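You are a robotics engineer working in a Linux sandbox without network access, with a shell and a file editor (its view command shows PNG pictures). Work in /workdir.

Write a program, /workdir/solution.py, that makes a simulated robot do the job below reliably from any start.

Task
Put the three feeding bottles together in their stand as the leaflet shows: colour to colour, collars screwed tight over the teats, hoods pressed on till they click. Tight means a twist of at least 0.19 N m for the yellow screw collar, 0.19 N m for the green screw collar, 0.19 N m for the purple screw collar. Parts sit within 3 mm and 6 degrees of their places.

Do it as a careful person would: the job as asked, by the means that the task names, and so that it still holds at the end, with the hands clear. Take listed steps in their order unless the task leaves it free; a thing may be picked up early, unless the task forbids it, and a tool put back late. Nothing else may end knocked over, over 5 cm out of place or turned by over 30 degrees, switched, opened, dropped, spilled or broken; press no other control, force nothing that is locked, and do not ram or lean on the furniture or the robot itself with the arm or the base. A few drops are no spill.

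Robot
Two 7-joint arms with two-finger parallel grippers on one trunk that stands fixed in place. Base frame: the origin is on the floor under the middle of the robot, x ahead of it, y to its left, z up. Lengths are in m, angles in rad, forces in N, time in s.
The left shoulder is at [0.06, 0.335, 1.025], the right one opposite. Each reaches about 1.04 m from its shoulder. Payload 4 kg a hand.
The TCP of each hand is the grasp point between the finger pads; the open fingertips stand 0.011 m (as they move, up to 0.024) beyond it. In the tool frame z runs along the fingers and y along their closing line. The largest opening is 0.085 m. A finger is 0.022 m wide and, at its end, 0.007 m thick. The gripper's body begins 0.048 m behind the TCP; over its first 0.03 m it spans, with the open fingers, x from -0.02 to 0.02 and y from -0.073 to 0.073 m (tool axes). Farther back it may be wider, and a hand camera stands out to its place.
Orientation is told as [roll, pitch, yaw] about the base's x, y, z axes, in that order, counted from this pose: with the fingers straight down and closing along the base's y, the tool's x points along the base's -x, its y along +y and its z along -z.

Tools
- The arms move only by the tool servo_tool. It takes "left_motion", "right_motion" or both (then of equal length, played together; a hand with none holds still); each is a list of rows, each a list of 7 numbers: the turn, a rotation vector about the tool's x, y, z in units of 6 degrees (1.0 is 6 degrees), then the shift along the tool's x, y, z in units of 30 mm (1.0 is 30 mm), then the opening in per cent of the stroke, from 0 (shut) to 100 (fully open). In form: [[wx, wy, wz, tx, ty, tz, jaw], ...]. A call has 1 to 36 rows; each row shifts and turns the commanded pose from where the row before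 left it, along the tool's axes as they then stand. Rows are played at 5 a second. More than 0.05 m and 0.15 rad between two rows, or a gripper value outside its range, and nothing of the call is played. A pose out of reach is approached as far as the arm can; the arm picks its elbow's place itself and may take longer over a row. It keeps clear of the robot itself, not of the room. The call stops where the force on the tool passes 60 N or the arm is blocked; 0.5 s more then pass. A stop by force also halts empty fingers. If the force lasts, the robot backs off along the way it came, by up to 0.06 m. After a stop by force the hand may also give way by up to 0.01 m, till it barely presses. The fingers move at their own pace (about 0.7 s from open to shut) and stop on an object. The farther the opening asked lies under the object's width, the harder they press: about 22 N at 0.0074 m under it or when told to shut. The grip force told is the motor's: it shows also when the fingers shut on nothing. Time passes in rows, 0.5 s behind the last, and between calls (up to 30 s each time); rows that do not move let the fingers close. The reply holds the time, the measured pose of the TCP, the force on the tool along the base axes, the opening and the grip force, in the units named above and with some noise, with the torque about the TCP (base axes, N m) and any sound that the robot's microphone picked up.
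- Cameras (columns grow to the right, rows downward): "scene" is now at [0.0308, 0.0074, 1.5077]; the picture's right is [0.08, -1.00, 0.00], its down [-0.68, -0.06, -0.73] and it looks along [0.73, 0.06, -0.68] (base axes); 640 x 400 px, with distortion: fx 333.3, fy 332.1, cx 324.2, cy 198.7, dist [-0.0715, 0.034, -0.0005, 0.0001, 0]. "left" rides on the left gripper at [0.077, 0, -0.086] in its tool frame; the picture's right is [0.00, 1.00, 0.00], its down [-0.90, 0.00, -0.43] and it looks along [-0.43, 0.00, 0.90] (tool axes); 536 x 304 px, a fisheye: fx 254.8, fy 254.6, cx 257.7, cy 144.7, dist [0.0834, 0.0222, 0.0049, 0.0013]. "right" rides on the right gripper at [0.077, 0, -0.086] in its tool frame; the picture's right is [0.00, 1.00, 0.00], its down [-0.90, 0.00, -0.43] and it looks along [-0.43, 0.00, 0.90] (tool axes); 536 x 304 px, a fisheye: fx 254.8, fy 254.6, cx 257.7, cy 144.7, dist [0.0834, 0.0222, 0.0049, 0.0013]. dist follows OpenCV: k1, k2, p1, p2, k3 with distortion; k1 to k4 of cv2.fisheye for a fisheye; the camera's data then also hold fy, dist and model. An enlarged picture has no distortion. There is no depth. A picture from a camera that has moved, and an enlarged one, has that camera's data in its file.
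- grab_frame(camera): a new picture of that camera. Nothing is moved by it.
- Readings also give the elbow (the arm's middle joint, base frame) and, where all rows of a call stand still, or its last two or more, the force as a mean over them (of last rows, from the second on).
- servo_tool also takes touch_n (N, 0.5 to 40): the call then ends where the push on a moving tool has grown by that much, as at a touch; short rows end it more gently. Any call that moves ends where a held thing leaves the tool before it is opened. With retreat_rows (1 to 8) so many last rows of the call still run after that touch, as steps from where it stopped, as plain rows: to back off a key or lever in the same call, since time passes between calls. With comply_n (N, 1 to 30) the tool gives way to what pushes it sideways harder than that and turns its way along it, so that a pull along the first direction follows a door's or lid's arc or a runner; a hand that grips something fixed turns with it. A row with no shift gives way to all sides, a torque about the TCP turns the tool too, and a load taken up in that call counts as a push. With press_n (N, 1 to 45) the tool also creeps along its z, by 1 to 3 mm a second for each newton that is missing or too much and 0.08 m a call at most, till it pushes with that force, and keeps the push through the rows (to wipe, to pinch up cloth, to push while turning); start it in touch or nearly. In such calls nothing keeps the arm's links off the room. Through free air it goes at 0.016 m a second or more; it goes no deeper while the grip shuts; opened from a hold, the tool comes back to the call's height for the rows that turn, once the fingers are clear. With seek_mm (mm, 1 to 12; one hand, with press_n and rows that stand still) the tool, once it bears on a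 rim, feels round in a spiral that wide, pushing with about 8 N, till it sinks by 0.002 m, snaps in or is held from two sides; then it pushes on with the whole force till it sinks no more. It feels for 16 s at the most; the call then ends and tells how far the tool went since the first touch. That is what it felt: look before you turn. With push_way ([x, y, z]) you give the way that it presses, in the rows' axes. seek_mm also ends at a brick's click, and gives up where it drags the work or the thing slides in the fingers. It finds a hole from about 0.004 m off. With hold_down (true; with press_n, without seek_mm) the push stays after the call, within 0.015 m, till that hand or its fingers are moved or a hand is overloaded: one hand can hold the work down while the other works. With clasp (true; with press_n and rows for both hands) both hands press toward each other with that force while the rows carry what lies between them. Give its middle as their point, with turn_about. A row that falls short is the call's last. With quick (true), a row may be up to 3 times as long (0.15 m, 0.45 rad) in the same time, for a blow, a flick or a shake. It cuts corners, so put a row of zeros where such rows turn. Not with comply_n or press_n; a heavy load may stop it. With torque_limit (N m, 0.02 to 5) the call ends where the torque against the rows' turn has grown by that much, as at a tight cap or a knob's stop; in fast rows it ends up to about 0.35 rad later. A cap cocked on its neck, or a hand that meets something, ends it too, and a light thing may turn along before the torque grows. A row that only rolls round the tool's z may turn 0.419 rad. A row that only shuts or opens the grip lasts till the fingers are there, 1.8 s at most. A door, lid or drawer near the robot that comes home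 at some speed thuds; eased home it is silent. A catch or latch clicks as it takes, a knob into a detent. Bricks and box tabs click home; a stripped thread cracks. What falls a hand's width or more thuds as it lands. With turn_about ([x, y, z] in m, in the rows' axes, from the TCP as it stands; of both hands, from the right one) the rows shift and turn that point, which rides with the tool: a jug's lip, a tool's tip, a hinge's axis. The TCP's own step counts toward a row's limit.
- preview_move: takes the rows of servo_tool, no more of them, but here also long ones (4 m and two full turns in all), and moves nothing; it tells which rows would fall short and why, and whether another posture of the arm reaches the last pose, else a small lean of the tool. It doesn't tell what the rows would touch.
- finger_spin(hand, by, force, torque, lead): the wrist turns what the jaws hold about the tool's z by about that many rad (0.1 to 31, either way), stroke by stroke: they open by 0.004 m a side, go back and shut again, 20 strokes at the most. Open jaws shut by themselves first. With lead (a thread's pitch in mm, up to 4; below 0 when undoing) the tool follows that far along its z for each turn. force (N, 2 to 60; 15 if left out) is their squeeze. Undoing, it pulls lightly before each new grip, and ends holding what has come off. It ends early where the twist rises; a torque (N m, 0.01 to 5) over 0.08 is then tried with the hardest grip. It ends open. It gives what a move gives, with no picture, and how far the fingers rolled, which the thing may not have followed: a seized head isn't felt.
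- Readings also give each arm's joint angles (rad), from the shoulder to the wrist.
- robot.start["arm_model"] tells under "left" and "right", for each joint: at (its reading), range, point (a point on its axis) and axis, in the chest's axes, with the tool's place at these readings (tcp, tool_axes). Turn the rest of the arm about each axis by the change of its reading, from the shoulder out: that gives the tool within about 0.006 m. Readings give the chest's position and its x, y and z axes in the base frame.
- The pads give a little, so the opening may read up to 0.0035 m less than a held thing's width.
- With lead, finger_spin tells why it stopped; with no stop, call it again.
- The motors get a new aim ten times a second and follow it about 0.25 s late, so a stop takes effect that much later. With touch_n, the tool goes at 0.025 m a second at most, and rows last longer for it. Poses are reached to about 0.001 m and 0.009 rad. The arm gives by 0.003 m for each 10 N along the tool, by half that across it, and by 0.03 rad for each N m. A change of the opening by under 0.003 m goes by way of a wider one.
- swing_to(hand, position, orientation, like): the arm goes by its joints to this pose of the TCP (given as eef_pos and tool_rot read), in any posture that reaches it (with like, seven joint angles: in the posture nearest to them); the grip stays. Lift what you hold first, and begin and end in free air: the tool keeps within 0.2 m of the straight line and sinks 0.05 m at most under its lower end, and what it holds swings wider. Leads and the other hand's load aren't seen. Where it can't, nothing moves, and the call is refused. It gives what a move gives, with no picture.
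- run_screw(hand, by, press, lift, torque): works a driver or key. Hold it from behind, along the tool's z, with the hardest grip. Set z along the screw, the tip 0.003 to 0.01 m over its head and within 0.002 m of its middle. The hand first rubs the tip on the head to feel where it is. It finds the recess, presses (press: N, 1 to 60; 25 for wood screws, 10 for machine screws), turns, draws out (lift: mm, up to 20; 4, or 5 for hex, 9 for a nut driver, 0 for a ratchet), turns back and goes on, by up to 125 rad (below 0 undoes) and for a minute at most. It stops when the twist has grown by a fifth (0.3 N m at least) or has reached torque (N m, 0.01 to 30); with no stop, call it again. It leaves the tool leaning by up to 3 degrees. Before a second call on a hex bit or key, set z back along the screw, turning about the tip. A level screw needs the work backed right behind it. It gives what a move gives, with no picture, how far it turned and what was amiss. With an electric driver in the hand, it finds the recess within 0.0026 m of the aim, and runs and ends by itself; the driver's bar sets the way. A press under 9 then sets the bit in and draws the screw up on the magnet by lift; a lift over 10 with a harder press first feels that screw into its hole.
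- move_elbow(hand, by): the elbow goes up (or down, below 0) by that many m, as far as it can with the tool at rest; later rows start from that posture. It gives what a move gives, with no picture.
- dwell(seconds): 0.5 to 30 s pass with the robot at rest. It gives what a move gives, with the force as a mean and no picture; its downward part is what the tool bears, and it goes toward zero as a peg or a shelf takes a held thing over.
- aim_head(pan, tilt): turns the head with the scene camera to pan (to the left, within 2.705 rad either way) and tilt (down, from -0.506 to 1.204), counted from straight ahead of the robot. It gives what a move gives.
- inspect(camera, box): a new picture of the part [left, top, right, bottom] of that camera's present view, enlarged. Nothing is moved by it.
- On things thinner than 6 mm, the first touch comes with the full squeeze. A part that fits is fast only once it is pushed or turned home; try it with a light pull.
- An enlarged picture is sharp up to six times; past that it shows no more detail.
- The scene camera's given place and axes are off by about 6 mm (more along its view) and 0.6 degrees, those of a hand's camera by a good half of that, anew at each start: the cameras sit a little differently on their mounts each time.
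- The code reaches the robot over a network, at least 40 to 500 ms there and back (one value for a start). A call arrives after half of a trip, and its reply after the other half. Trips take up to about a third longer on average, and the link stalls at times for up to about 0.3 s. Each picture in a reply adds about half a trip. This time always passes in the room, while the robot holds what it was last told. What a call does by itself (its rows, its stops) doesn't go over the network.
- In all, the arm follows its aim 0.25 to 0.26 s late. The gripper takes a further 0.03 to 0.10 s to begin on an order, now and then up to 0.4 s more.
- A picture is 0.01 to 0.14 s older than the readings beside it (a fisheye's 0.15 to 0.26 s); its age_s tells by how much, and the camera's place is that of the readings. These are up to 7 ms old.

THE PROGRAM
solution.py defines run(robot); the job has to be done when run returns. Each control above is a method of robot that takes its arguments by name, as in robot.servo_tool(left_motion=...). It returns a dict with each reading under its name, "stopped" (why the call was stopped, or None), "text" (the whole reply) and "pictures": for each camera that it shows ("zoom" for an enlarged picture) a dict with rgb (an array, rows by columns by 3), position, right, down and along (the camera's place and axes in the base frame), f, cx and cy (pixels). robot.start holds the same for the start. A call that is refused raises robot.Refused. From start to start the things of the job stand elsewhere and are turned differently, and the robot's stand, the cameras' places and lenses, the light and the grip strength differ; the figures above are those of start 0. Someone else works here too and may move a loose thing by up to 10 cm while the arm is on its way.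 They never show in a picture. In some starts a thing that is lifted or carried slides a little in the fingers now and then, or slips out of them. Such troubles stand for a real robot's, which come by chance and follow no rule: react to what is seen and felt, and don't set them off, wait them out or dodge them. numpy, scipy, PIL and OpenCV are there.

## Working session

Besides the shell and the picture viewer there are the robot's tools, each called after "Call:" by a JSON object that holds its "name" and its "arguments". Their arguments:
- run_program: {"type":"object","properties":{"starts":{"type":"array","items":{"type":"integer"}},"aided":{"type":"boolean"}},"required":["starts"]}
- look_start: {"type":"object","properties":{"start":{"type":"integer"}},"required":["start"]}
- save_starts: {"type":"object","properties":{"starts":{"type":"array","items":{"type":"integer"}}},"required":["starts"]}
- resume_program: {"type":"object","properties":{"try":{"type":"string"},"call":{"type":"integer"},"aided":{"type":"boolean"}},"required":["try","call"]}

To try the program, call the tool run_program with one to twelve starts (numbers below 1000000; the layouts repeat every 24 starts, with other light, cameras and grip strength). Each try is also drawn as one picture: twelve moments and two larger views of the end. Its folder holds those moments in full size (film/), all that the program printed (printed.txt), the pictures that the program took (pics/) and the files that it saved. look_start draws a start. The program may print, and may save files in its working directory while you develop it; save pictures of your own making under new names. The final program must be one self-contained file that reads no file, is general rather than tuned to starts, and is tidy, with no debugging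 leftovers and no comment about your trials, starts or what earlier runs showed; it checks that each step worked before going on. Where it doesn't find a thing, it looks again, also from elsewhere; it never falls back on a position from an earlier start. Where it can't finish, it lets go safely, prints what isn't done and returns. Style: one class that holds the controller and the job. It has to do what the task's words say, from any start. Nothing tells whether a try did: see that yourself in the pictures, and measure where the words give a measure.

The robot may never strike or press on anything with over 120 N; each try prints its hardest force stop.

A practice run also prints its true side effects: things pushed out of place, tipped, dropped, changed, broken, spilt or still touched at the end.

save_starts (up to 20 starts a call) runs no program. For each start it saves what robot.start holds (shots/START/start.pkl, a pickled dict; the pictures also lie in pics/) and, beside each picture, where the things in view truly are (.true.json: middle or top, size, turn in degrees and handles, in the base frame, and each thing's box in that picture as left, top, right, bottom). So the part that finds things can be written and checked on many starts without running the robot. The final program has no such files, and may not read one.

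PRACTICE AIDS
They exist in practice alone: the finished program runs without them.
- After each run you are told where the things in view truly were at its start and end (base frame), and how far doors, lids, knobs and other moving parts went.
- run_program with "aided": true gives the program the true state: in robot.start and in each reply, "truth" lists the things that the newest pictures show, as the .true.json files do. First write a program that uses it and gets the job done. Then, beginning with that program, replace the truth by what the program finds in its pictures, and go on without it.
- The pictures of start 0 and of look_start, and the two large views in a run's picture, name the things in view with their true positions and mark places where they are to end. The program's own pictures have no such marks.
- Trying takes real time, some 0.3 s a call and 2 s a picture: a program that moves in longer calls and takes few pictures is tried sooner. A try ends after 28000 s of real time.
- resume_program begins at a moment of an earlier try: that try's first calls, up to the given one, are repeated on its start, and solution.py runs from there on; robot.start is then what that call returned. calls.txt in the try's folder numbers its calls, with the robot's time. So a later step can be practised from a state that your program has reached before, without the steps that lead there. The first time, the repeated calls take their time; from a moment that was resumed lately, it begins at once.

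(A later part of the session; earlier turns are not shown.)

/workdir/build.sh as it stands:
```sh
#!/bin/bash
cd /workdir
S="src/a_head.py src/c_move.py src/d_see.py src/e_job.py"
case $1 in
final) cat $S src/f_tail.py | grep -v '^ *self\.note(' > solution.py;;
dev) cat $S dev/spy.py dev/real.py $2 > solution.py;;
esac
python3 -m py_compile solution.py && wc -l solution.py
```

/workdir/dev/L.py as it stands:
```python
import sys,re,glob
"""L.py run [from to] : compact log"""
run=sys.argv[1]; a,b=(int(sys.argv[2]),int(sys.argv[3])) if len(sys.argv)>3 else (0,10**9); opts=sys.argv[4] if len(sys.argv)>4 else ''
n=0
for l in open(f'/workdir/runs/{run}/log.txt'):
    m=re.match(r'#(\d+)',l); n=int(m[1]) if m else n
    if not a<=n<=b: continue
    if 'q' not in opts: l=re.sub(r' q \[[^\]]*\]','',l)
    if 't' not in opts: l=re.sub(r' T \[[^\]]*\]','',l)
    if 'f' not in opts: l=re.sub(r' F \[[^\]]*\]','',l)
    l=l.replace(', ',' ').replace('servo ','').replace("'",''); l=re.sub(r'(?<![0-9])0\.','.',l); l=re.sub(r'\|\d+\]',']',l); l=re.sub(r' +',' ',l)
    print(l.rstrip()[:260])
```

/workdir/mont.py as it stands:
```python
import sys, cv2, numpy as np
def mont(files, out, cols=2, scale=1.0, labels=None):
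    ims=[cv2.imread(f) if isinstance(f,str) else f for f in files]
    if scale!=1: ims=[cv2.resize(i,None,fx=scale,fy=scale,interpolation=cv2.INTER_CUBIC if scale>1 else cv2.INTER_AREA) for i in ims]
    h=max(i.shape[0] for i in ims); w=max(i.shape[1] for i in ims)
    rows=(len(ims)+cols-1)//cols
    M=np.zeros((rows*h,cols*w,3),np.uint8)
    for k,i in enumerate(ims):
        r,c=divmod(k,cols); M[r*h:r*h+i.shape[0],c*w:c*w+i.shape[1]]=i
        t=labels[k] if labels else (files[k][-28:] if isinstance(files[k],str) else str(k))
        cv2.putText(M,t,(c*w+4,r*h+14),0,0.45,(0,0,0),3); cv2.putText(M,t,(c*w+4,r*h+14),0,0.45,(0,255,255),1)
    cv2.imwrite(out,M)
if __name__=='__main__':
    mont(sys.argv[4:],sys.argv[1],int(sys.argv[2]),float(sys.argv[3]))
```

```bash
cd /workdir; cat src/e_job.py src/f_tail.py; cat dev/spy.py dev/real.py
```

```text
    # ---------------------------------------------------------------- handling

    def observe(self, hand, target, like, slants=(0, 26)):
        """Takes the hand to where its camera has a good view of the target."""
        self.travel(hand, self.plan_view(hand, target, TRAVEL_HEIGHT, slants, (8, 32), like), rest=3)

    def lower(self, hand, pose, rest=0):
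        """Comes down on the pose from above, stopping at any touch; tells whether it got there."""
        here = self.pose(hand)
        way = [step for step in self.climb(hand, pose)[::-1] if step[2] < here[2] + 0.005]
        if np.abs(here - (way + [pose])[0]).max() > 0.01 and here[2] > self.table + TRAVEL_HEIGHT - 0.01:
            self.go(hand, way.pop(0) if way else pose)
        return self.move(hand, *way, pose, step=0.02, rest=rest, touch_n=4)

    def withdraw(self, hand, straight=0.03):
        """Takes the hand up from among the things, at first without turning it."""
        if self.pose(hand)[2] < self.table + TRAVEL_HEIGHT - straight:
            self.shift(hand, straight * UP)
        if self.climb(hand, self.pose(hand)):
            self.go(hand, *self.climb(hand, self.pose(hand)), step=0.025)

    def expect(self, hand, part):
        """Makes sure that a loose part is still where it was; if it is not, its place is unknown from now on."""
        if not self.locate(hand, part):
            self.forget(part)
            raise RuntimeError(f"the {named(part)} is no longer where it was")

    def pick(self, hand, part, like, planner):
        """Takes a loose part, by the plan that the planner makes once its place is measured; returns that plan."""
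        shape = PARTS[part.kind]
        self.jaw[hand], part.level = shape.opening, False
        self.observe(hand, middle(part), like, (22, 34) if part.kind == "bottle" and not has_fallen(part) else (0, 26))
        self.expect(hand, part)
        plan, seen = planner(), middle(part)
        self.require(np.isfinite(plan.cost), f"the {hand} hand cannot get at the {named(part)}")
        self.note(f"PICK {named(part)} {hand} cost {plan.cost:.1f} pick {plan.pick} put {plan.put}")
        over = 0.05 if has_fallen(part) else tallness(part.kind) - shape.pads[0] + 0.012
        arrived = self.lower(hand, lifted(plan.pick, over), rest=2)
        self.expect(hand, part)
        self.require(apart(middle(part), seen) < 0.006, f"the {named(part)} has moved")
        pose = self.centred(hand, plan.pick + np.r_[middle(part) - seen, 0, 0])
        arrived = arrived and self.home_in(hand, pose, np.zeros(3), (0.011, 0))
        if not arrived or self.state[hand + "_contact_force"][2] > 2.5:
            side = np.sign(self.state[hand + "_torque"][:2] @ level(pose[3])[:2])
            part.rims.append((pose[3] + side * np.pi / 2, shape.opening / 2 + 0.002, 12))
            raise RuntimeError(f"a finger came down on something beside the {named(part)}")
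        narrowest, widest = ((shape.width / 3, 2 * shape.bulk[0][0] + 0.005) if has_fallen(part)
                             else (shape.width - 0.005, shape.width + 0.003))
        self.require(narrowest < self.set_jaw(hand, 0) < widest, f"the fingers missed the {named(part)}")
        tcp, tool = self.frame(hand)
        self.held = SimpleNamespace(hand=hand, part=part, foot=(part.foot - tcp) @ tool, axis=part.axis @ tool)
        if not has_fallen(part):
            self.held.foot[1] = np.median(self.midway[hand])
            self.check_grip(standing=True)
        if part.level and not self.on_stand(part):
            self.vacated.append(part.foot.copy())
        self.withdraw(hand, 0.02)
        return plan

    def holding_pose(self, goal, heading):
        """The pose in which the held part stands upright with its foot at the goal."""
        lean = np.arctan2(self.held.axis[0], -self.held.axis[2])
        return np.array([*goal - axes(heading, lean) @ self.held.foot, heading, lean])

    def insert(self, goal, heading):
        """Lowers the held part onto its seat, trying round about if it catches; tells whether it is on."""
        hand, kind = self.held.hand, self.held.part.kind
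        entry, self.clicked = PARTS[kind].entry, False
        for offset in [0, 0, 0, *0.0013 * level(np.array([0, 3, 1, 4, 2, 5]) * np.pi / 3)]:
            self.check_grip()
            self.require(abs(self.held.axis[1]) < np.sin(4.5 * DEG), f"the {kind} has slid askew in the fingers")
            pose = self.holding_pose(goal + offset, heading)
            if abs(self.pose(hand)[4] - pose[4]) > 1.5 * DEG:
                self.go(hand, lifted(pose, entry + 0.014))
            if self.home_in(hand, pose, self.held.foot, (entry + 0.008, entry + 0.003)):
                touched = not self.shift(hand, -(entry + 0.008) * UP, step=0.0015, touch_n=3)
                self.note(f"INSERT {kind} gap {(self.held_part().foot - goal) * 1e3} force {self.state[hand + '_contact_force']}")
                self.require(touched or self.clicked, f"there is nothing where the {kind} belongs")
                if self.press_home(hand, goal) if kind == "hood" else self.is_down(goal):
                    return True
            self.shift(hand, (goal[2] + entry + 0.016 - self.held_part().foot[2]) * UP, rest=2)
        return False

    def is_down(self, goal):
        """Whether the held part is at its seat's height, and not just pushed up in the fingers."""
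        if self.held_part().foot[2] > goal[2] + 0.002:
            return False
        self.check_grip()
        return self.held_part().foot[2] < goal[2] + 0.0025

    def press_home(self, hand, goal):
        """Presses the held hood down until it clicks; tells whether it did."""
        for _ in range(6):
            if self.clicked or self.held_part().foot[2] < goal[2] - 0.003 or self.state[hand + "_contact_force"][2] > 25:
                break
            self.shift(hand, -0.002 * UP, rest=1)
        return self.clicked

    def let_go(self):
        hand, part = self.held.hand, self.held.part
        part.foot, part.axis, part.rims, self.held = self.held_part().foot, UP, [], None
        self.set_jaw(hand, PARTS[part.kind].opening)
        self.withdraw(hand)

    def on_stand(self, part):
        return min(apart(middle(part), ring) for ring in self.rings.values()) < 0.05

    def free_places(self, part):
        """The places that parts were taken from and that have room for this one."""
        others = self.obstacles([part])
        return [place for place in self.vacated if self.clearance(place[None] + 0.005 * UP, others) > 0.03]

    def set_down(self, place, heading, lean):
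        """Lowers the held part over a place until it touches and lets go; a tipped one has to be found anew."""
        hand, part, tool = self.held.hand, self.held.part, axes(heading, lean)
        turned = altered(part, foot=tool @ self.held.foot, axis=tool @ self.held.axis)
        bottom = at_height(middle(turned), turned.foot[2] - underside(part.kind, turned.axis))
        pose, tipped = np.r_[place + 0.012 * UP - bottom, heading, lean], has_fallen(part) or has_fallen(turned)
        self.travel(hand, raised(hand, pose, self.table + TRAVEL_HEIGHT))
        body = hand_points(STROKE)
        room = placed(body[body[:, 2] < -0.05], pose)[:, 2].min() - self.table - TRAY_RIM
        if self.lower(hand, lifted(pose, max(-room, 0))) and room > 0.002:
            self.shift(hand, -min(room, 0.024) * UP, step=0.0015, touch_n=3)
        self.let_go()
        if tipped:
            self.forget(part)
            self.go(hand, raised(hand, self.pose(hand) * [1, 1, 1, 1, 0], self.pose(hand)[2]))

    def put_down(self):
        """Puts the held part on the free place that is easiest to get at, standing if the grip allows it."""
        hand, part = self.held.hand, self.held.part
        self.check_grip()
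        lean = np.clip(self.holding_pose(part.foot, 0.0)[4], LEANS[0] - 8 * DEG, LEANS[-1] + 8 * DEG)
        nearest, options = np.abs(LEANS - lean).argmin(), []
        for place in self.free_places(part) or [at_height(part.foot, self.table)]:
            poses, costs = self.grasps(hand, part.kind, place, 0.02, [part])
            options.append((min(costs[nearest], 1e3) + apart(place, self.pose(hand)[:3]), place, poses[nearest, 3]))
        self.set_down(*min(options, key=lambda option: option[0])[1:], lean)

    def seat(self, kind, colour):
        """Where the foot of that part belongs."""
        centre = self.stack(colour)[-1].foot if self.stack(colour) else self.rings[colour]
        return np.array([*centre[:2], self.table + HOLE_FLOOR + PARTS[kind].seat])

    def locate_seat(self, hand, colour, like):
        """Measures the ring of that colour, or the topmost part in it; looks again from elsewhere if need be."""
        for turn in (0, 1, -1, 0):
            top = self.stack(colour)[-1] if self.stack(colour) else None
            self.observe(hand, middle(top) if top else self.rings[colour], like + [0, 0, 0, turn, 0],
                         (22, 34) if top and top.kind == "bottle" else (0, 26))
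            if self.locate(hand, top) if top else self.locate_ring(hand, colour):
                return
            if turn == -1:
                self.find_stand(hand)
        if top and top.kind != "hood" and colour not in self.tight:
            self.forget(top)
        raise RuntimeError(f"the {colour} place in the stand does not look as it should")

    def fit(self, part, colour, plan):
        """Takes a loose part to its place in the stand."""
        hand, kind = plan.hand, part.kind
        self.jaw[hand] = PARTS[kind].opening
        self.locate_seat(hand, colour, plan.put)
        goal = self.seat(kind, colour)
        put = self.pick(hand, part, plan.pick, lambda: self.plan_carry(part, goal, self.stack(colour), [hand])).put
        self.travel(hand, raised(hand, put, self.table + TRAVEL_HEIGHT), rest=2)
        self.check_grip()
        over = self.holding_pose(goal + (PARTS[kind].entry + 0.02) * UP, put[3])
        self.require(self.lower(hand, over, rest=2) and self.insert(goal, put[3]),
                     f"the {named(part)} does not go onto its place")
        self.let_go()
        for turn in (0, 1):
            self.observe(hand, middle(part), put + [0, 0, 0, turn, 0], (22, 34) if kind == "bottle" else (12, 30))
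            if self.is_seated(hand, part, goal) or kind == "hood":
                self.fitted[kind, colour], part.level = part, True
                return
        self.forget(part)
        raise RuntimeError(f"the {named(part)} does not sit right")

    def set_aside(self, part):
        """Moves a standing part to a place left free by another one; tells whether there was a way to."""
        plans = [self.plan_carry(part, place, []) for place in self.free_places(part) if apart(place, part.foot) > 0.03]
        plan = min(plans, key=lambda plan: plan.cost, default=SimpleNamespace(cost=np.inf))
        if np.isfinite(plan.cost):
            self.pick(plan.hand, part, plan.pick, lambda: self.plan_carry(part, plan.goal, [], [plan.hand]))
            self.vacated = [place for place in self.vacated if apart(place, part.foot) > 0.02]
            self.put_down()
        return np.isfinite(plan.cost)

    def stand_up(self, part):
        """Turns a fallen part upright, or as far that way as one grip allows; tells whether there was a way to."""
        first = self.plan_righting(part)
        if np.isfinite(first.cost):
            hand = first.hand
            plan = self.pick(hand, part, first.pick, lambda: self.plan_righting(part, [hand]))
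            self.note(f"RIGHTING {named(part)} tilt {tilt(part) / DEG:.0f} lean {plan.pick[4] / DEG:.0f} > {plan.put[4] / DEG:.0f} cost {plan.cost:.0f} askew {np.arcsin(self.held.axis[1]) / DEG:.0f}")
            self.set_down(plan.goal, *plan.put[3:])
        return np.isfinite(first.cost)

    def make_room(self, part):
        """Stands a part in a free place; where no hand can get at it, does so with a neighbour that is in the way."""
        self.troubles += 1
        for each in sorted(self.loose(), key=lambda other: apart(middle(other), middle(part))):
            if apart(middle(each), middle(part)) < 0.12 and (self.stand_up if has_fallen(each) else self.set_aside)(each):
                return
        self.forget(part)
        raise RuntimeError(f"no hand can get at the {named(part)}")

    # -------------------------------------------------------------- tightening

    def take_hold(self, hand, hold, bottle):
        """Comes down beside the bottle and grips it from the side, so that it cannot turn in the stand."""
        planned = bottle.foot.copy()
        self.require(self.move(hand, hold.back, step=0.02, rest=3, touch_n=4), "something is in the holding hand's way")
        self.locate(hand, bottle)
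        self.require(apart(bottle.foot, planned) < 0.008, f"the {named(bottle)} has moved")
        pose = self.centred(hand, hold.pose + np.r_[bottle.foot - planned, 0, 0])
        self.require(self.move(hand, pose, step=0.02, touch_n=3) and self.home_in(hand, pose, np.zeros(3), (0,))
                     and abs(self.set_jaw(hand, 0) - PARTS["bottle"].width) < 0.005,
                     f"the fingers missed the {named(bottle)}")

    def give_up_hold(self, hand, hold):
        self.set_jaw(hand, PARTS["bottle"].opening)
        back = at_height(hold.back, max(hold.back[2], self.pose(hand)[2]))
        self.go(hand, back, at_height(back, self.table + PARK_HEIGHT - 0.04), step=0.03)
        self.go(hand, self.level_hub(hand))
        self.swing(hand, self.hub(hand))
        self.park(hand)

    def twist(self, hand, centre):
        """The torque about the upright through the centre with which the hand was last resisted."""
        lever = self.frame(hand)[0] - centre
        return self.state[hand + "_torque"][2] + np.cross(lever, self.state[hand + "_contact_force"])[2]

    def screw(self, hand, plan, collar):
        """Turns the collar in strokes, and in small steps once it resists, until it is tight."""
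        shape, (first, last) = PARTS["collar"], plan.headings
        foot = np.array([*collar.foot[:2], self.table + HOLE_FLOOR + COLLAR_HOME])

        def gripping(heading):
            sunk = THREAD_PITCH * (first - heading) / (2 * np.pi)
            poses = grasp_poses(foot - np.multiply.outer(sunk, UP), (0.0, 0.013), shape.width, heading, plan.lean)
            return self.centred(hand, poses)

        def back_to(end):
            self.set_jaw(hand, shape.opening)
            start = self.pose(hand)[3]
            self.play(hand, gripping(np.linspace(start, end, int(abs(end - start) / 0.13) + 2)[1:]))

        self.require(self.lower(hand, lifted(gripping(plan.entry), 0.008)), "something is in the turning hand's way")
        down, twists = (-UP @ axes(first, plan.lean)).tolist(), []
        for count in range(int(3 * 2 * np.pi / (first - last))):
            back_to(first)
            self.home_in(hand, gripping(first), np.zeros(3), (0,))
            self.require(abs(self.set_jaw(hand, 0) - shape.width) < 0.005, f"the fingers missed the {named(collar)}")
            press = dict(press_n=5, push_way=down) if count * (first - last) < 1.5 * np.pi else {}
            self.play(hand, gripping(np.linspace(first, last, int((first - last) / 0.13) + 2)[1:]), torque_limit=0.15, **press)
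            resisted = self.state["stopped"] or self.twist(hand, foot) > 0.12
            while resisted and self.pose(hand)[3] > last - 5 * DEG:
                self.play(hand, [gripping(self.pose(hand)[3] - 3 * DEG)], rest=2)
                twists.append(self.twist(hand, foot))
                self.note(f"stroke {count} twist {twists[-1]:.2f}")
                if any(len(twists) >= steps and np.median(twists[-steps:]) > least for steps, least in TIGHT_TWISTS):
                    collar.foot[2] = foot[2]
                    return back_to(plan.entry)
        raise RuntimeError(f"the {named(collar)} does not get tight")

    def tighten(self, colour):
        """Screws a collar tight with one hand while the other holds its bottle."""
        collar, plan = self.fitted["collar", colour], self.plan_twist(colour)
        self.require(np.isfinite(plan.cost), f"the hands cannot both get at the {colour} bottle")
        hand, holder = plan.hand, OTHER[plan.hand]
        self.note(f"TIGHTEN {colour} {hand} cost {plan.cost:.1f} headings {np.degrees(plan.headings)} entry {plan.entry / DEG:.0f} lean {plan.lean / DEG:.0f}")
        for each in HANDS:
            self.park(each)
        self.jaw[hand], self.jaw[holder] = PARTS["collar"].opening, PARTS["bottle"].opening
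        self.go(holder, self.hub(holder))
        self.swing(holder, self.level_hub(holder), flipped=True)
        try:
            self.go(holder, at_height(plan.hold.back, self.table + PARK_HEIGHT - 0.04), lifted(plan.hold.back, 0.09))
            self.take_hold(holder, plan.hold, self.fitted["bottle", colour])
            over = grasp_poses(collar.foot, (0.0, 0.013), PARTS["collar"].width, plan.entry, plan.lean)
            self.go(hand, self.hub(hand), raised(hand, over, self.table + TRAVEL_HEIGHT), rest=3)
            self.require(self.locate(hand, collar), f"the {named(collar)} is not to be seen on its bottle")
            self.screw(hand, plan, collar)
            self.tight.add(colour)
        finally:
            self.clear(hand)
            self.park(hand)
            self.give_up_hold(holder, plan.hold)

    # --------------------------------------------------------------------- job

    def loose(self, kinds=KINDS):
        return [part for part in self.parts
                if part.kind in kinds and not any(part is other for other in self.fitted.values())]

    def choose(self, kind):
        """The next part of this kind, its colour and its plan: the farthest one that is easy, else the easiest."""
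        options = []
        for part in sorted(self.loose([kind]), key=lambda part: (has_fallen(part), -part.foot[0])):
            for colour in COLOURS:
                if (kind, colour) in self.ready() and part.colour in (colour, None):
                    plan = self.plan_carry(part, self.seat(kind, colour), self.stack(colour))
                    plan.cost = np.inf if has_fallen(part) else plan.cost
                    options.append((part, colour, plan))
            if any(plan.cost < 8 for _, _, plan in options):
                break
        return min(options[::-1], key=lambda option: option[2].cost)

    def walled_in(self, part):
        """Whether the part will be hard to take once the parts before it stand in the stand."""
        if has_fallen(part) or min(apart(part.foot, ring) for ring in self.rings.values()) > 0.16:
            return False
        earlier = KINDS[:KINDS.index(part.kind)]
        present = self.parts
        self.parts = self.loose(KINDS[KINDS.index(part.kind):]) + [
            SimpleNamespace(kind=kind, foot=self.seat(kind, colour), axis=UP) for kind in earlier for colour in COLOURS]
        cost = min(self.grasps(hand, part.kind, part.foot, 0.02, [part])[1].min() for hand in HANDS)
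        self.parts = present
        return cost > 10

    def assemble(self, kind):
        """Fits one part of this kind, or clears the way for that."""
        for part in filter(self.on_stand, self.loose()):
            return self.make_room(part)
        if kind == "bottle" and self.fitted:
            for part in filter(self.walled_in, self.loose(KINDS[1:])):
                self.set_aside(part)
        part, colour, plan = self.choose(kind)
        self.note(f"FIT {colour} {kind} {plan.hand} cost {plan.cost:.1f} pick {plan.pick} put {plan.put}")
        if np.isfinite(plan.cost):
            self.fit(part, colour, plan)
        else:
            self.make_room(part)

    def to_do(self):
        """The steps that are left, in their order, each with its colour."""
        done = {*self.fitted, *(("tightening", colour) for colour in self.tight)}
        return [step for step in product((*KINDS[:3], "tightening", KINDS[3]), COLOURS) if step not in done]

    def ready(self):
        """The steps that are next for their bottle and have their part at hand."""
        at_hand = {(part.kind, colour) for part in self.loose() for colour in COLOURS if part.colour in (colour, None)}
        first = {colour: step for step, colour in self.to_do()[::-1]}
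        return [(step, colour) for step, colour in self.to_do()
                if first[colour] == step and (step == "tightening" or (step, colour) in at_hand)]

    def get_ready(self):
        """Lifts both hands and turns their cameras to the front."""
        for hand in HANDS:
            start, hub = self.pose(hand), self.hub(hand)
            up = at_height(start, max(start[2], self.table + PARK_HEIGHT))
            self.go(hand, up, np.r_[hub[:2], up[2:]], at_height(hub, up[2]))

    def clear(self, hand):
        """Leaves the hand empty, open and above the things."""
        holding = self.held and self.held.hand == hand
        if self.jaw[hand] == 0 and not holding:
            self.set_jaw(hand, min(self.state[hand + "_opening"] + 0.012, STROKE))
        if hand in self.stuck:
            self.straighten(hand)
        self.withdraw(hand)
        if holding:
            self.put_down()

    def advance(self):
        """Does the next step, after putting right what a failed one has left behind."""
        for hand in HANDS:
            self.clear(hand)
        if not self.calibrated:
            self.get_ready()
            self.survey()
        if self.missing() and not (self.searches and self.ready()):
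            self.search()
        elif self.ready()[0][0] == "tightening":
            self.tighten(self.ready()[0][1])
        else:
            self.assemble(self.ready()[0][0])

    def attempt(self, action):
        """Tells whether the action went through without trouble."""
        try:
            action()
        except (RuntimeError, self.robot.Refused) as trouble:
            self.troubles += 1
            print(f"Trouble: {trouble}.")
            return False
        return True

    def retire(self):
        for hand in HANDS:
            self.clear(hand)
        for hand in HANDS:
            self.park(hand)

    def run(self):
        while self.to_do() and (self.ready() or self.searches < 3) and self.troubles < MOST_TROUBLES:
            self.attempt(self.advance)
        any(self.attempt(self.retire) for _ in range(3))
        left = ", ".join(f"{colour} {step}" for step, colour in self.to_do())
        print(f"Not done: {left}." if left else "All three bottles are together: collars tight, hoods clicked on.")


def run(robot):
    BottleJob(robot).run()

# ---------------------------------------------------------------- development only
import json as _json, time as _time, builtins as _builtins, traceback as _tb
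np.set_printoptions(precision=4, suppress=True, linewidth=220)
_LOG = open('log.txt', 'w')
def log(*a): _builtins.print(*a, file=_LOG, flush=True)
def print(*a):
    _builtins.print(*a); log('PRINT', *a)
class Spy:
    """Logs every call; keeps the truth of each picture."""
    def __init__(s, robot):
        s.robot = robot; s.start = robot.start; s.Refused = robot.Refused; s.n = 0; s.truth = []; s.all = {}
        s.t0 = _time.time(); s.tf = open('truth.jsonl', 'w'); s.last = robot.start; s.keep(robot.start)
    def keep(s, r):
        tr = r.get('truth')
        if tr:
            if isinstance(tr, dict): tr = tr.get('things', tr)
            s.truth = tr
        if r.get('pictures'):
            s.tf.write(_json.dumps({'n': s.n, 'truth': tr or [], 'read': {k: v for k, v in s.last.items() if k.startswith(('left_', 'right_', 'clock'))}}, default=lambda o: np.asarray(o).tolist()) + '\n'); s.tf.flush()
    def __getattr__(s, name):
        f = getattr(s.robot, name)
        def call(**k):
            s.n += 1
            try: r = f(**k)
            except s.robot.Refused as e:
                log(f'#{s.n} {name} REFUSED {e}'); s.n -= 1; raise
            if 'left_eef_pos' in r: s.last = r
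            s.keep(r)
            hands = [h for h in ('left', 'right') if h + '_motion' in k or k.get('hand') == h]
            opt = {a: (np.round(b, 3).tolist() if not isinstance(b, (str, bool)) else b) for a, b in k.items() if 'motion' not in a and a != 'hand'}
            std = ('clock', 'left_', 'right_', 'chest', 'head')
            extra = [l[:150] for l in r['text'].split('\n') if not l.startswith(std) and 'joints allow' not in l and l != r.get('stopped') and l.strip()]
            if name in ('grab_frame', 'inspect'): log(f'#{s.n} {name} {opt}'); return r
            if name == 'preview_move': log(f'#{s.n} preview {hands} {extra}'); return r
            for h in hands or ['left', 'right']:
                R = Rotation.from_euler('xyz', r[h + '_tool_rot']).as_matrix() @ np.diag([-1., 1, -1])
                hd = np.degrees(np.arctan2(R[0, 1], -R[1, 1])); ln = np.degrees(np.arctan2(R[2, 0], -R[2, 2]))
                log(f"#{s.n} [{r['clock']:.1f}|{_time.time()-s.t0:.0f}] {name[:5]} {h[0]} n={len(k.get(h+'_motion', []))}", r[h + '_eef_pos'], f"h{hd:.1f} l{ln:.1f} r{np.degrees(R[2,1]):.1f}", 'F', r[h + '_contact_force'], 'T', r[h + '_torque'], 'o', r[h + '_opening'], 'g', r[h + '_gripper_force'], 'q', np.round(r[h + '_joint angles'], 2).tolist(), opt or '', (r['stopped'] or '')[:90], extra or '')
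            return r
        return call

HALF = {'bottle': .054, 'teat': .0221, 'collar': .0105, 'hood': .023}
def kind_of(n): return 'teat' if 'wide teat' in n else 'collar' if 'screw collar' in n else 'hood' if 'bottle hood' in n else 'bottle' if 'feeding bottle' in n and n.split()[0] in COLOURS else None
class Noted(BottleJob):
    def note(self, text, found=None):
        if found is not None and self.robot.truth:
            ts = [t for t in self.robot.truth if kind_of(t['name']) == found.kind and (found.kind == 'teat' or t['name'].split()[0] == found.colour)]
            t = min(ts, key=lambda t: np.linalg.norm(t['centre'] - middle(found)), default=None)
            text += ' | no truth' if t is None else f" | ERR {((found.foot + found.axis * HALF[found.kind] - t['centre']) * 1e3).round(1)} tilt {t.get('tilt')}"
        if found is not None:
            self.robot.tf.write(_json.dumps({'n': -self.robot.n, 'tag': dict(what=text.split()[0], kind=found.kind, colour=found.colour, foot=found.foot, axis=found.axis, mount=self.mount, white=self.white, table=self.table, rings=self.rings)}, default=lambda o: np.asarray(o).tolist()) + '\n'); self.robot.tf.flush()
        log('NOTE', re.sub(r'(\d\.\d)\d{2,3}(?=[ \]])', r'\1', text) if text.split()[0] in ('LOCATE', 'GRIP', 'SEATED', 'INSERT', 'RING') else text)
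import re
def run(robot):
    job = Noted(Spy(robot))
    try: MAIN(job)
    except Exception: print(_tb.format_exc()[-900:])
    print('clock', job.state['clock'], 'troubles', job.troubles)
def MAIN(job): job.run()
import pickle as _pickle
def _attempt(self, action, _old=BottleJob.attempt):
    ok = _old(self, action)
    if not ok: _pickle.dump({k: v for k, v in vars(self).items() if k not in ('robot', 'state')} | {'read': {k: v for k, v in self.state.items() if k != 'pictures'}}, open(f'state{self.robot.n}.pkl', 'wb'))
    return ok
Noted.attempt = _attempt
```

```bash
cd /workdir; cat dev/leaf.py; echo ------; cat dev/near.py; echo -----; cat dev/off.py; echo ----; cat dev/survey.py; ls runs | tail -30; df -h . | tail -1
```

```text
import sys,json,glob,numpy as np; sys.path.insert(0,'/workdir')
from layouts import things
np.set_printoptions(precision=3,suppress=True)
def leaflet(s):
    for t in things(s):
        if 'leaflet' in t['name']: return t
    for f in glob.glob('/workdir/runs/*/truth.jsonl'):
        if int(f.split('start')[1].split('/')[0])%24==s:
            for l in open(f):
                if 'leaflet' in l: return [t for t in json.loads(l)['truth'] if 'leaflet' in t['name']][0]
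if __name__=='__main__':
  for s in range(24):
    L=leaflet(s)
    if not L: print(s,'none'); continue
    a=np.radians(L['yaw']); R=np.array([[np.cos(a),np.sin(a)],[-np.sin(a),np.cos(a)]]); out=[]
    for t in things(s):
        if any(k in t['name'] for k in('wide teat','screw collar','bottle hood','w feeding','n feeding','e feeding')):
            loc=R@(np.array(t['centre'][:2])-L['centre'][:2]); d=np.linalg.norm(np.maximum(np.abs(loc)-np.array(L['size'][:2])/2,0))
            out.append((round(float(d),3),t['name'].split()[-1],loc.round(2).tolist()))
    print(s,L['centre'],L['size'],L['yaw'],sorted(out)[:2])
------
import sys,re,glob,json,numpy as np
exec(open('/workdir/src/a_head.py').read())
def sheet_gap(P,L):
    a=np.radians(L['yaw']); R=np.array([[np.cos(a),np.sin(a),0],[-np.sin(a),np.cos(a),0],[0,0,1]])
    q=(P-[*L['centre'][:2],.9])@R.T; u=np.array([0,.134,.265])/.297; q[...,1]+=.0965
    t=np.clip(q@u,0,.297); c=t[...,None]*u; c[...,0]=np.clip(q[...,0],-.21,.21)
    return np.linalg.norm(q-c,axis=-1).min(-1)
def poses_of(f):
    out={'l':[], 'r':[]}
    for l in open(f):
        m=re.match(r'#(\d+) \[.*?\] (\w+) (\w) n=\d+ \[(.*?)\] h(\S+) l(\S+) .* o (\S+) g',l)
        if m: out[m[3]].append((int(m[1]),np.r_[[float(x) for x in m[4].split(',')],float(m[5])*DEG,float(m[6])*DEG],float(m[7])))
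    return out
if __name__=='__main__':
  for d in sorted(glob.glob(f'/workdir/runs/{sys.argv[1]}*')):
    L=next((t for l in open(d+'/truth.jsonl') if 'leaflet' in l for t in json.loads(l)['truth'] if 'leaflet' in t['name']),None)
    if not L: continue
    S=poses_of(d+'/log.txt')['l']; ends=[];ways=[]
    for (n0,a,o),(n,b,_) in zip(S,S[1:]):
        if max(a[1],b[1])<.25: continue
        pts=hand_points(max(o,.03)); ends.append((sheet_gap(placed(pts,b),L),n))
        if min(a[2],b[2])>1.11 and abs(a[3]-b[3])<3: ways.append((sheet_gap(placed(pts,np.linspace(a,b,12)),L).min(),n))
    print(d.split('/')[-1],'poses',[f'{g*1e3:.0f}#{n}' for g,n in sorted(ends)[:2]],'ways',[f'{g*1e3:.0f}#{n}' for g,n in sorted(ways)[:2]])
-----
"""offline: the real perception code on logged pictures"""
import sys; sys.path.insert(0,'/workdir/dev'); sys.path.insert(0,'/workdir')
from data import *
import types
for f in ('a_head','c_move','d_see','e_job'): SRC=globals().get('SRC','')+open(f'/workdir/src/{f}.py').read()
exec(SRC)
HALF = {'bottle': .054, 'teat': .0221, 'collar': .0105, 'hood': .023}
def kind_of(n): return 'teat' if 'wide teat' in n else 'collar' if 'screw collar' in n else 'hood' if 'bottle hood' in n else 'bottle' if 'feeding bottle' in n and n.split()[0] in COLOURS else None
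class Off(BottleJob):
    def note(s,*a): s.notes.append(a)
    def __init__(s,d,tag=None):
        t=tag or d['tag']; super().__init__(SimpleNamespace(start=d['read'])); s.notes=[]
        s.mount={h:np.array(v) for h,v in t['mount'].items()}; s.white={h:np.array(v) for h,v in t['white'].items()}; s.table=t['table']; s.rings={c:np.array(v) for c,v in t['rings'].items()}
        lens=dict(d); lens['position']=np.array(d['position']); s.hand=hand=d['hand']; tcp,tool=s.frame(hand)
        s.view=SimpleNamespace(hand=hand,lens=lens,whole='dist' in d,turn=Rotation.from_matrix(np.array([d['right'],d['down'],d['along']]).T),tcp=tcp,tool=tool,edges=None,opening=d['read'][hand+'_opening'],rgb=np.float32(d['rgb']/s.white[hand]))
    def picture(s,*a): return s.view
def part_of(d):
    t=d['tag']; return SimpleNamespace(kind=t['kind'],colour=t['colour'],foot=np.array(t['foot']),axis=np.array(t['axis']),level=False,rims=[])
def true_of(d,part):
    ts=[t for t in d['truth'] if kind_of(t['name'])==part.kind and (part.kind=='teat' or t['name'].split()[0]==part.colour)]
    return min(ts,key=lambda t:np.linalg.norm(t['centre']-middle(part)),default=None)
def draw(j,parts,img=None,scale=1):
    img=cv2.resize(np.ascontiguousarray(j.view.lens['rgb'][:,:,::-1]),None,fx=scale,fy=scale) if img is None else img
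    for p,c in zip(parts,[(0,0,255),(255,0,0),(0,160,0)]):
        pts,_=outline(p.kind,p.foot,p.axis,j.eye(j.view)); pts=pts[~j.behind_fingers(j.view,pts)]
        for x,y in j.project(j.view,pts)*scale: cv2.circle(img,(int(x),int(y)),1,c,-1)
    return img
def sheet(imgs,cols,name='/workdir/view/b.png'):
    h,w=max(i.shape[0] for i in imgs),max(i.shape[1] for i in imgs); out=np.zeros((-(-len(imgs)//cols)*h,cols*w,3),np.uint8)
    for k,i in enumerate(imgs): out[k//cols*h:k//cols*h+i.shape[0],k%cols*w:k%cols*w+i.shape[1]]=i
    cv2.imwrite(name,out)
----
def MAIN(job):
    job.get_ready(); job.survey()
    print('after survey missing', job.missing(), 'table', job.table)
    if job.missing(): job.search(); print('after search missing', job.missing())
025_start22
025_start6
026_start24
026_start25
026_start27
026_start29
026_start30
026_start33
026_start36
026_start38
026_start39
026_start40
026_start41
026_start44
027_start1
027_start10
027_start3
027_start6
028_start10
028_start11
028_start13
028_start18
028_start19
028_start2
028_start22
028_start23
028_start24
028_start30
028_start36
028_start8
/dev/vda        252G  5.0G   77G   7% /
```

```bash
cd /workdir; ./build.sh dev; grep -n "grab_frame" runs/028_start11/log.txt | head -20; python3 dev/L.py 028_start11 1 45 | cut -c1-150 | head -60
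```

```text
1692 solution.py
5:#5 grab_frame {'camera': 'right'}
6:#6 grab_frame {'camera': 'right'}
22:#16 grab_frame {'camera': 'right'}
52:#26 grab_frame {'camera': 'right'}
68:#32 grab_frame {'camera': 'right'}
75:#36 grab_frame {'camera': 'left'}
76:#37 grab_frame {'camera': 'left'}
93:#47 grab_frame {'camera': 'left'}
95:#49 grab_frame {'camera': 'left'}
101:#52 grab_frame {'camera': 'left'}
#1 [6.9] l n=31 [.4806 .3294 1.2204] h.1 l4.9 r-.2 o .0852 g .0
#2 [14.0] r n=32 [.4808 -.3294 1.2196] h-.3 l5.0 r.0 o .085 g .0
#3 [16.5] l n=9 [.3385 .6305 1.2181] h29.8 l.1 r.2 o .0852 g .1
#4 [19.2] r n=10 [.5201 .0205 1.2204] h.1 l33.9 r-.1 o .085 g .0
#5 grab_frame {camera: right}
#6 grab_frame {camera: right}
#7 [22.7] r n=10 [.5191 .0201 1.1191] h-41.7 l28.5 r.3 o .085 g .1
#8 inspect {camera: right box: [105 0 339 216]}
NOTE rings [.84 .74 .66]
#9 [26.8] r n=11 [.4507 .0086 1.1201] h8.7 l42.1 r-.5 o .085 g .2
#10 inspect {camera: right box: [200 0 405 202]}
NOTE rings [.85 .76 .7]
#11 [31.7] r n=10 [.654 -.0847 1.1215] h38.3 l15.9 r.1 o .085 g .0
#12 inspect {camera: right box: [83 5 328 250]}
NOTE rings [.84 .73 .59]
#13 [36.7] r n=13 [.6096 -.1439 1.1194] h98.4 l28.1 r-.1 o .085 g .0
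#14 inspect {camera: right box: [173 0 407 217]}
NOTE rings [.84 .74 .66]
NOTE calibrated right [ -3.7105 .0252 5.4012 -3.1714 -2.2394 -6.6924 630.1768 -19.4553 931.907 -2156.5289] median miss .48
NOTE calibrated right [ -3.7105 .0252 5.4012 -3.1714 -2.2394 -6.6924 630.1768 -19.4553 931.907 -2156.5289] median miss .48
#15 [42.9] r n=16 [.5198 .0204 1.221] h.1 l34.1 r-.1 o .085 g .0
#16 grab_frame {camera: right}
#17 inspect {camera: right box: [40 49 156 166]}
NOTE recognise bottle yellow [.651 .282 .9734] -> bottle [.6514 .2838 .9033] tilt 0 score .47
NOTE colour bottle yellow strength .78 off -.06
NOTE FOUND yellow bottle score .47 | ERR [-.6 1.8 -.7] tilt 0
#18 inspect {camera: right box: [81 51 212 182]}
NOTE recognise bottle green [.633 .192 .9734] -> bottle [.6319 .1935 .9032] tilt 0 score .48
NOTE colour bottle green strength .35 off -.06
NOTE FOUND green bottle score .48 | ERR [-.1 1.5 -.8] tilt 0
#19 inspect {camera: right box: [119 128 195 203]}
NOTE recognise teat None [.561 .192 .9174] -> teat [.5613 .1962 .9048] tilt 0 score .52
NOTE colour teat None strength .29 off -.01
NOTE FOUND teat score .52 | ERR [-.7 .2 .9] tilt 0
#20 inspect {camera: right box: [79 140 148 210]}
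NOTE recognise teat None [.543 .276 .9174] -> teat [.5429 .2784 .9056] tilt 0 score .51
NOTE colour teat None strength .31 off -.03
NOTE FOUND teat score .51 | ERR [-1.1 -.6 1.7] tilt 0
#21 inspect {camera: right box: [222 10 292 80]}
NOTE recognise teat None [.783 .021 .9174] -> teat [.7815 .0288 .9043] tilt 0 score .09
#22 inspect {camera: right box: [363 77 423 137]}
NOTE recognise collar yellow [ .666 -.225 .9224] -> hood [ .6665 -.2267 .9055] tilt 0 score .56
NOTE colour hood yellow strength .96 off -.02
NOTE FOUND yellow hood score .56 | ERR [ 1.5 -.7 1.5] tilt 0
#23 inspect {camera: right box: [217 16 277 76]}
NOTE recognise collar yellow [.777 .039 .9224] -> hood [.7757 .0368 .9005] tilt 0 score .08
#24 inspect {camera: right box: [362 132 422 192]}
NOTE recognise collar green [ .567 -.213 .9224] -> collar [ .565 -.2167 .9059] tilt 0 score .52
NOTE colour collar green strength .52 off -.04
NOTE FOUND green collar score .52 | ERR [ 1. -.7 2.4] tilt 0
#25 [56.5] r n=7 [.5017 -.1698 1.2217] h-.3 l16.2 r.2 o .085 g .0
#26 grab_frame {camera: right}
#27 inspect {camera: right box: [354 66 414 126]}
NOTE recognise collar yellow [ .567 -.384 .9224] -> collar [ .5656 -.3882 .9055] tilt 0 score .57
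NOTE colour collar yellow strength 1.13 off .02
NOTE FOUND yellow collar score .57 | ERR [ 1.6 -.2 2. ] tilt 0
#28 inspect {camera: right box: [305 70 369 133]}
NOTE recognise collar purple [ .555 -.3 .9224] -> collar [ .5551 -.3029 .9058] tilt 0 score .46
NOTE colour collar purple strength .43 off .03
NOTE FOUND purple collar score .46 | ERR [1.1 .1 2.3] tilt 0
```

```bash
cd /workdir; python3 dev/leaf.py; cat dev/pics.py; for r in 11 8 24 18 10 23; do grep -n "grab_frame {'camera': 'left'" runs/028_start$r/log.txt | tr '\n' ' ' | sed "s/grab_frame {'camera': 'left'}//g"; echo; done
```

```text
0 [0.673, 0.714, 1.033] [0.42, 0.193, 0.265] -98.0 [(0.09, 'bottle', [0.3, -0.01]), (0.107, 'teat', [0.32, -0.09])]
1 [0.754, 0.72, 1.033] [0.42, 0.193, 0.265] -84.0 [(0.098, 'teat', [0.21, -0.19]), (0.135, 'bottle', [0.34, -0.09])]
2 [0.655, 0.786, 1.033] [0.42, 0.193, 0.265] -94.0 [(0.055, 'bottle', [0.22, -0.15]), (0.111, 'bottle', [0.32, -0.03])]
3 [0.644, 0.835, 1.033] [0.42, 0.193, 0.265] -84.0 [(0.084, 'teat', [0.16, -0.18]), (0.09, 'bottle', [0.3, -0.06])]
4 [0.767, 0.733, 1.033] [0.42, 0.193, 0.265] -86.0 [(0.169, 'bottle', [0.36, -0.17]), (0.261, 'teat', [0.47, -0.11])]
5 none
6 [0.582, 0.865, 1.033] [0.42, 0.193, 0.265] -98.0 [(0.138, 'teat', [0.35, -0.01]), (0.139, 'bottle', [0.35, 0.07])]
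7 [0.717, 0.725, 1.033] [0.42, 0.193, 0.265] -92.0 [(0.071, 'teat', [0.2, -0.17]), (0.099, 'bottle', [0.31, -0.05])]
8 [0.642, 0.716, 1.033] [0.42, 0.193, 0.265] -95.0 [(0.05, 'teat', [0.18, -0.15]), (0.09, 'bottle', [0.3, -0.01])]
9 [0.664, 0.838, 1.033] [0.42, 0.193, 0.265] -87.0 [(0.103, 'teat', [0.31, -0.09]), (0.118, 'bottle', [0.33, -0.0])]
10 [0.698, 0.804, 1.033] [0.42, 0.193, 0.265] -90.0 [(0.047, 'teat', [0.16, -0.14]), (0.133, 'bottle', [0.34, -0.04])]
11 [0.672, 0.661, 1.033] [0.42, 0.193, 0.265] -85.0 [(0.05, 'teat', [0.26, 0.04]), (0.065, 'bottle', [0.27, -0.05])]
12 [0.758, 0.825, 1.033] [0.42, 0.193, 0.265] -88.0 [(0.085, 'teat', [0.24, -0.18]), (0.099, 'bottle', [0.31, -0.07])]
13 [0.753, 0.83, 1.033] [0.42, 0.193, 0.265] -89.0 [(0.098, 'bottle', [0.31, 0.02]), (0.113, 'bottle', [0.32, -0.11])]
14 [0.626, 0.814, 1.033] [0.42, 0.193, 0.265] -88.0 [(0.089, 'bottle', [0.3, -0.02]), (0.116, 'teat', [0.32, -0.13])]
15 [0.661, 0.773, 1.033] [0.42, 0.193, 0.265] -90.0 [(0.118, 'teat', [0.33, -0.12]), (0.141, 'bottle', [0.35, 0.07])]
16 [0.71, 0.84, 1.033] [0.42, 0.193, 0.265] -87.0 [(0.083, 'teat', [0.29, 0.0]), (0.086, 'bottle', [0.3, -0.1])]
17 [0.642, 0.856, 1.033] [0.42, 0.193, 0.265] -82.0 [(0.122, 'teat', [0.23, -0.22]), (0.144, 'bottle', [0.32, -0.19])]
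18 [0.646, 0.904, 1.033] [0.42, 0.193, 0.265] -97.0 [(0.046, 'teat', [0.21, -0.14]), (0.126, 'bottle', [0.34, -0.0])]
19 [0.732, 0.746, 1.033] [0.42, 0.193, 0.265] -80.0 [(0.1, 'bottle', [0.31, -0.07]), (0.125, 'teat', [0.33, -0.14])]
20 none
21 [0.645, 0.735, 1.033] [0.42, 0.193, 0.265] -88.0 [(0.102, 'bottle', [0.31, -0.03]), (0.2, 'bottle', [0.41, -0.02])]
22 none
23 [0.722, 0.788, 1.033] [0.42, 0.193, 0.265] -89.0 [(0.065, 'teat', [0.22, -0.16]), (0.109, 'bottle', [0.32, -0.08])]
"""pics.py run n1 n2 ... : montage of the pictures taken at these logged call numbers (a-b for ranges)"""
import sys,glob,re,os; sys.path.insert(0,'/workdir')
from mont import mont
def files(run):
    d=f'/workdir/runs/{run}'
    fs=[f for f in sorted(glob.glob(d+'/pics/*.png'),key=lambda f:int(os.path.basename(f).split('_')[0])) if not os.path.basename(f).startswith('000')]
    ns=[int(m) for m in re.findall(r'#(\d+) (?:grab_frame|inspect) \{',open(d+'/log.txt').read())]
    return dict(zip(ns,fs))
if __name__=='__main__':
    out=[];lab=[]
    for a in sys.argv[3:]:
        if 'start' in a: F=files(a); run=a; continue
        lo,hi=map(int,(a.split('-')*2)[:2])
        for n in F:
            if lo<=n<=hi: out.append(F[n]); lab.append(f'{run} #{n}')
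    mont(out,'/workdir/view/b.png',int(sys.argv[1]),float(sys.argv[2]),lab)
75:#36  76:#37  93:#47  95:#49  101:#52  
68:#35  69:#36  86:#46  94:#50  108:#55  
67:#33  68:#34  85:#44  89:#47  99:#51  
63:#32  64:#33  81:#43  83:#45  89:#48  99:#53  105:#56  
65:#34  66:#35  83:#45  87:#48  105:#54  203:#118  
63:#33  64:#34  81:#44  85:#47  99:#52  108:#56  305:#189  
```

```bash
cd /workdir; python3 dev/pics.py 3 1.0 028_start11 47 49 52 028_start8 46 50 55 028_start24 44 47 51 028_start18 45 48 53 028_start23 47 52 56
```

```text
(no output)
```

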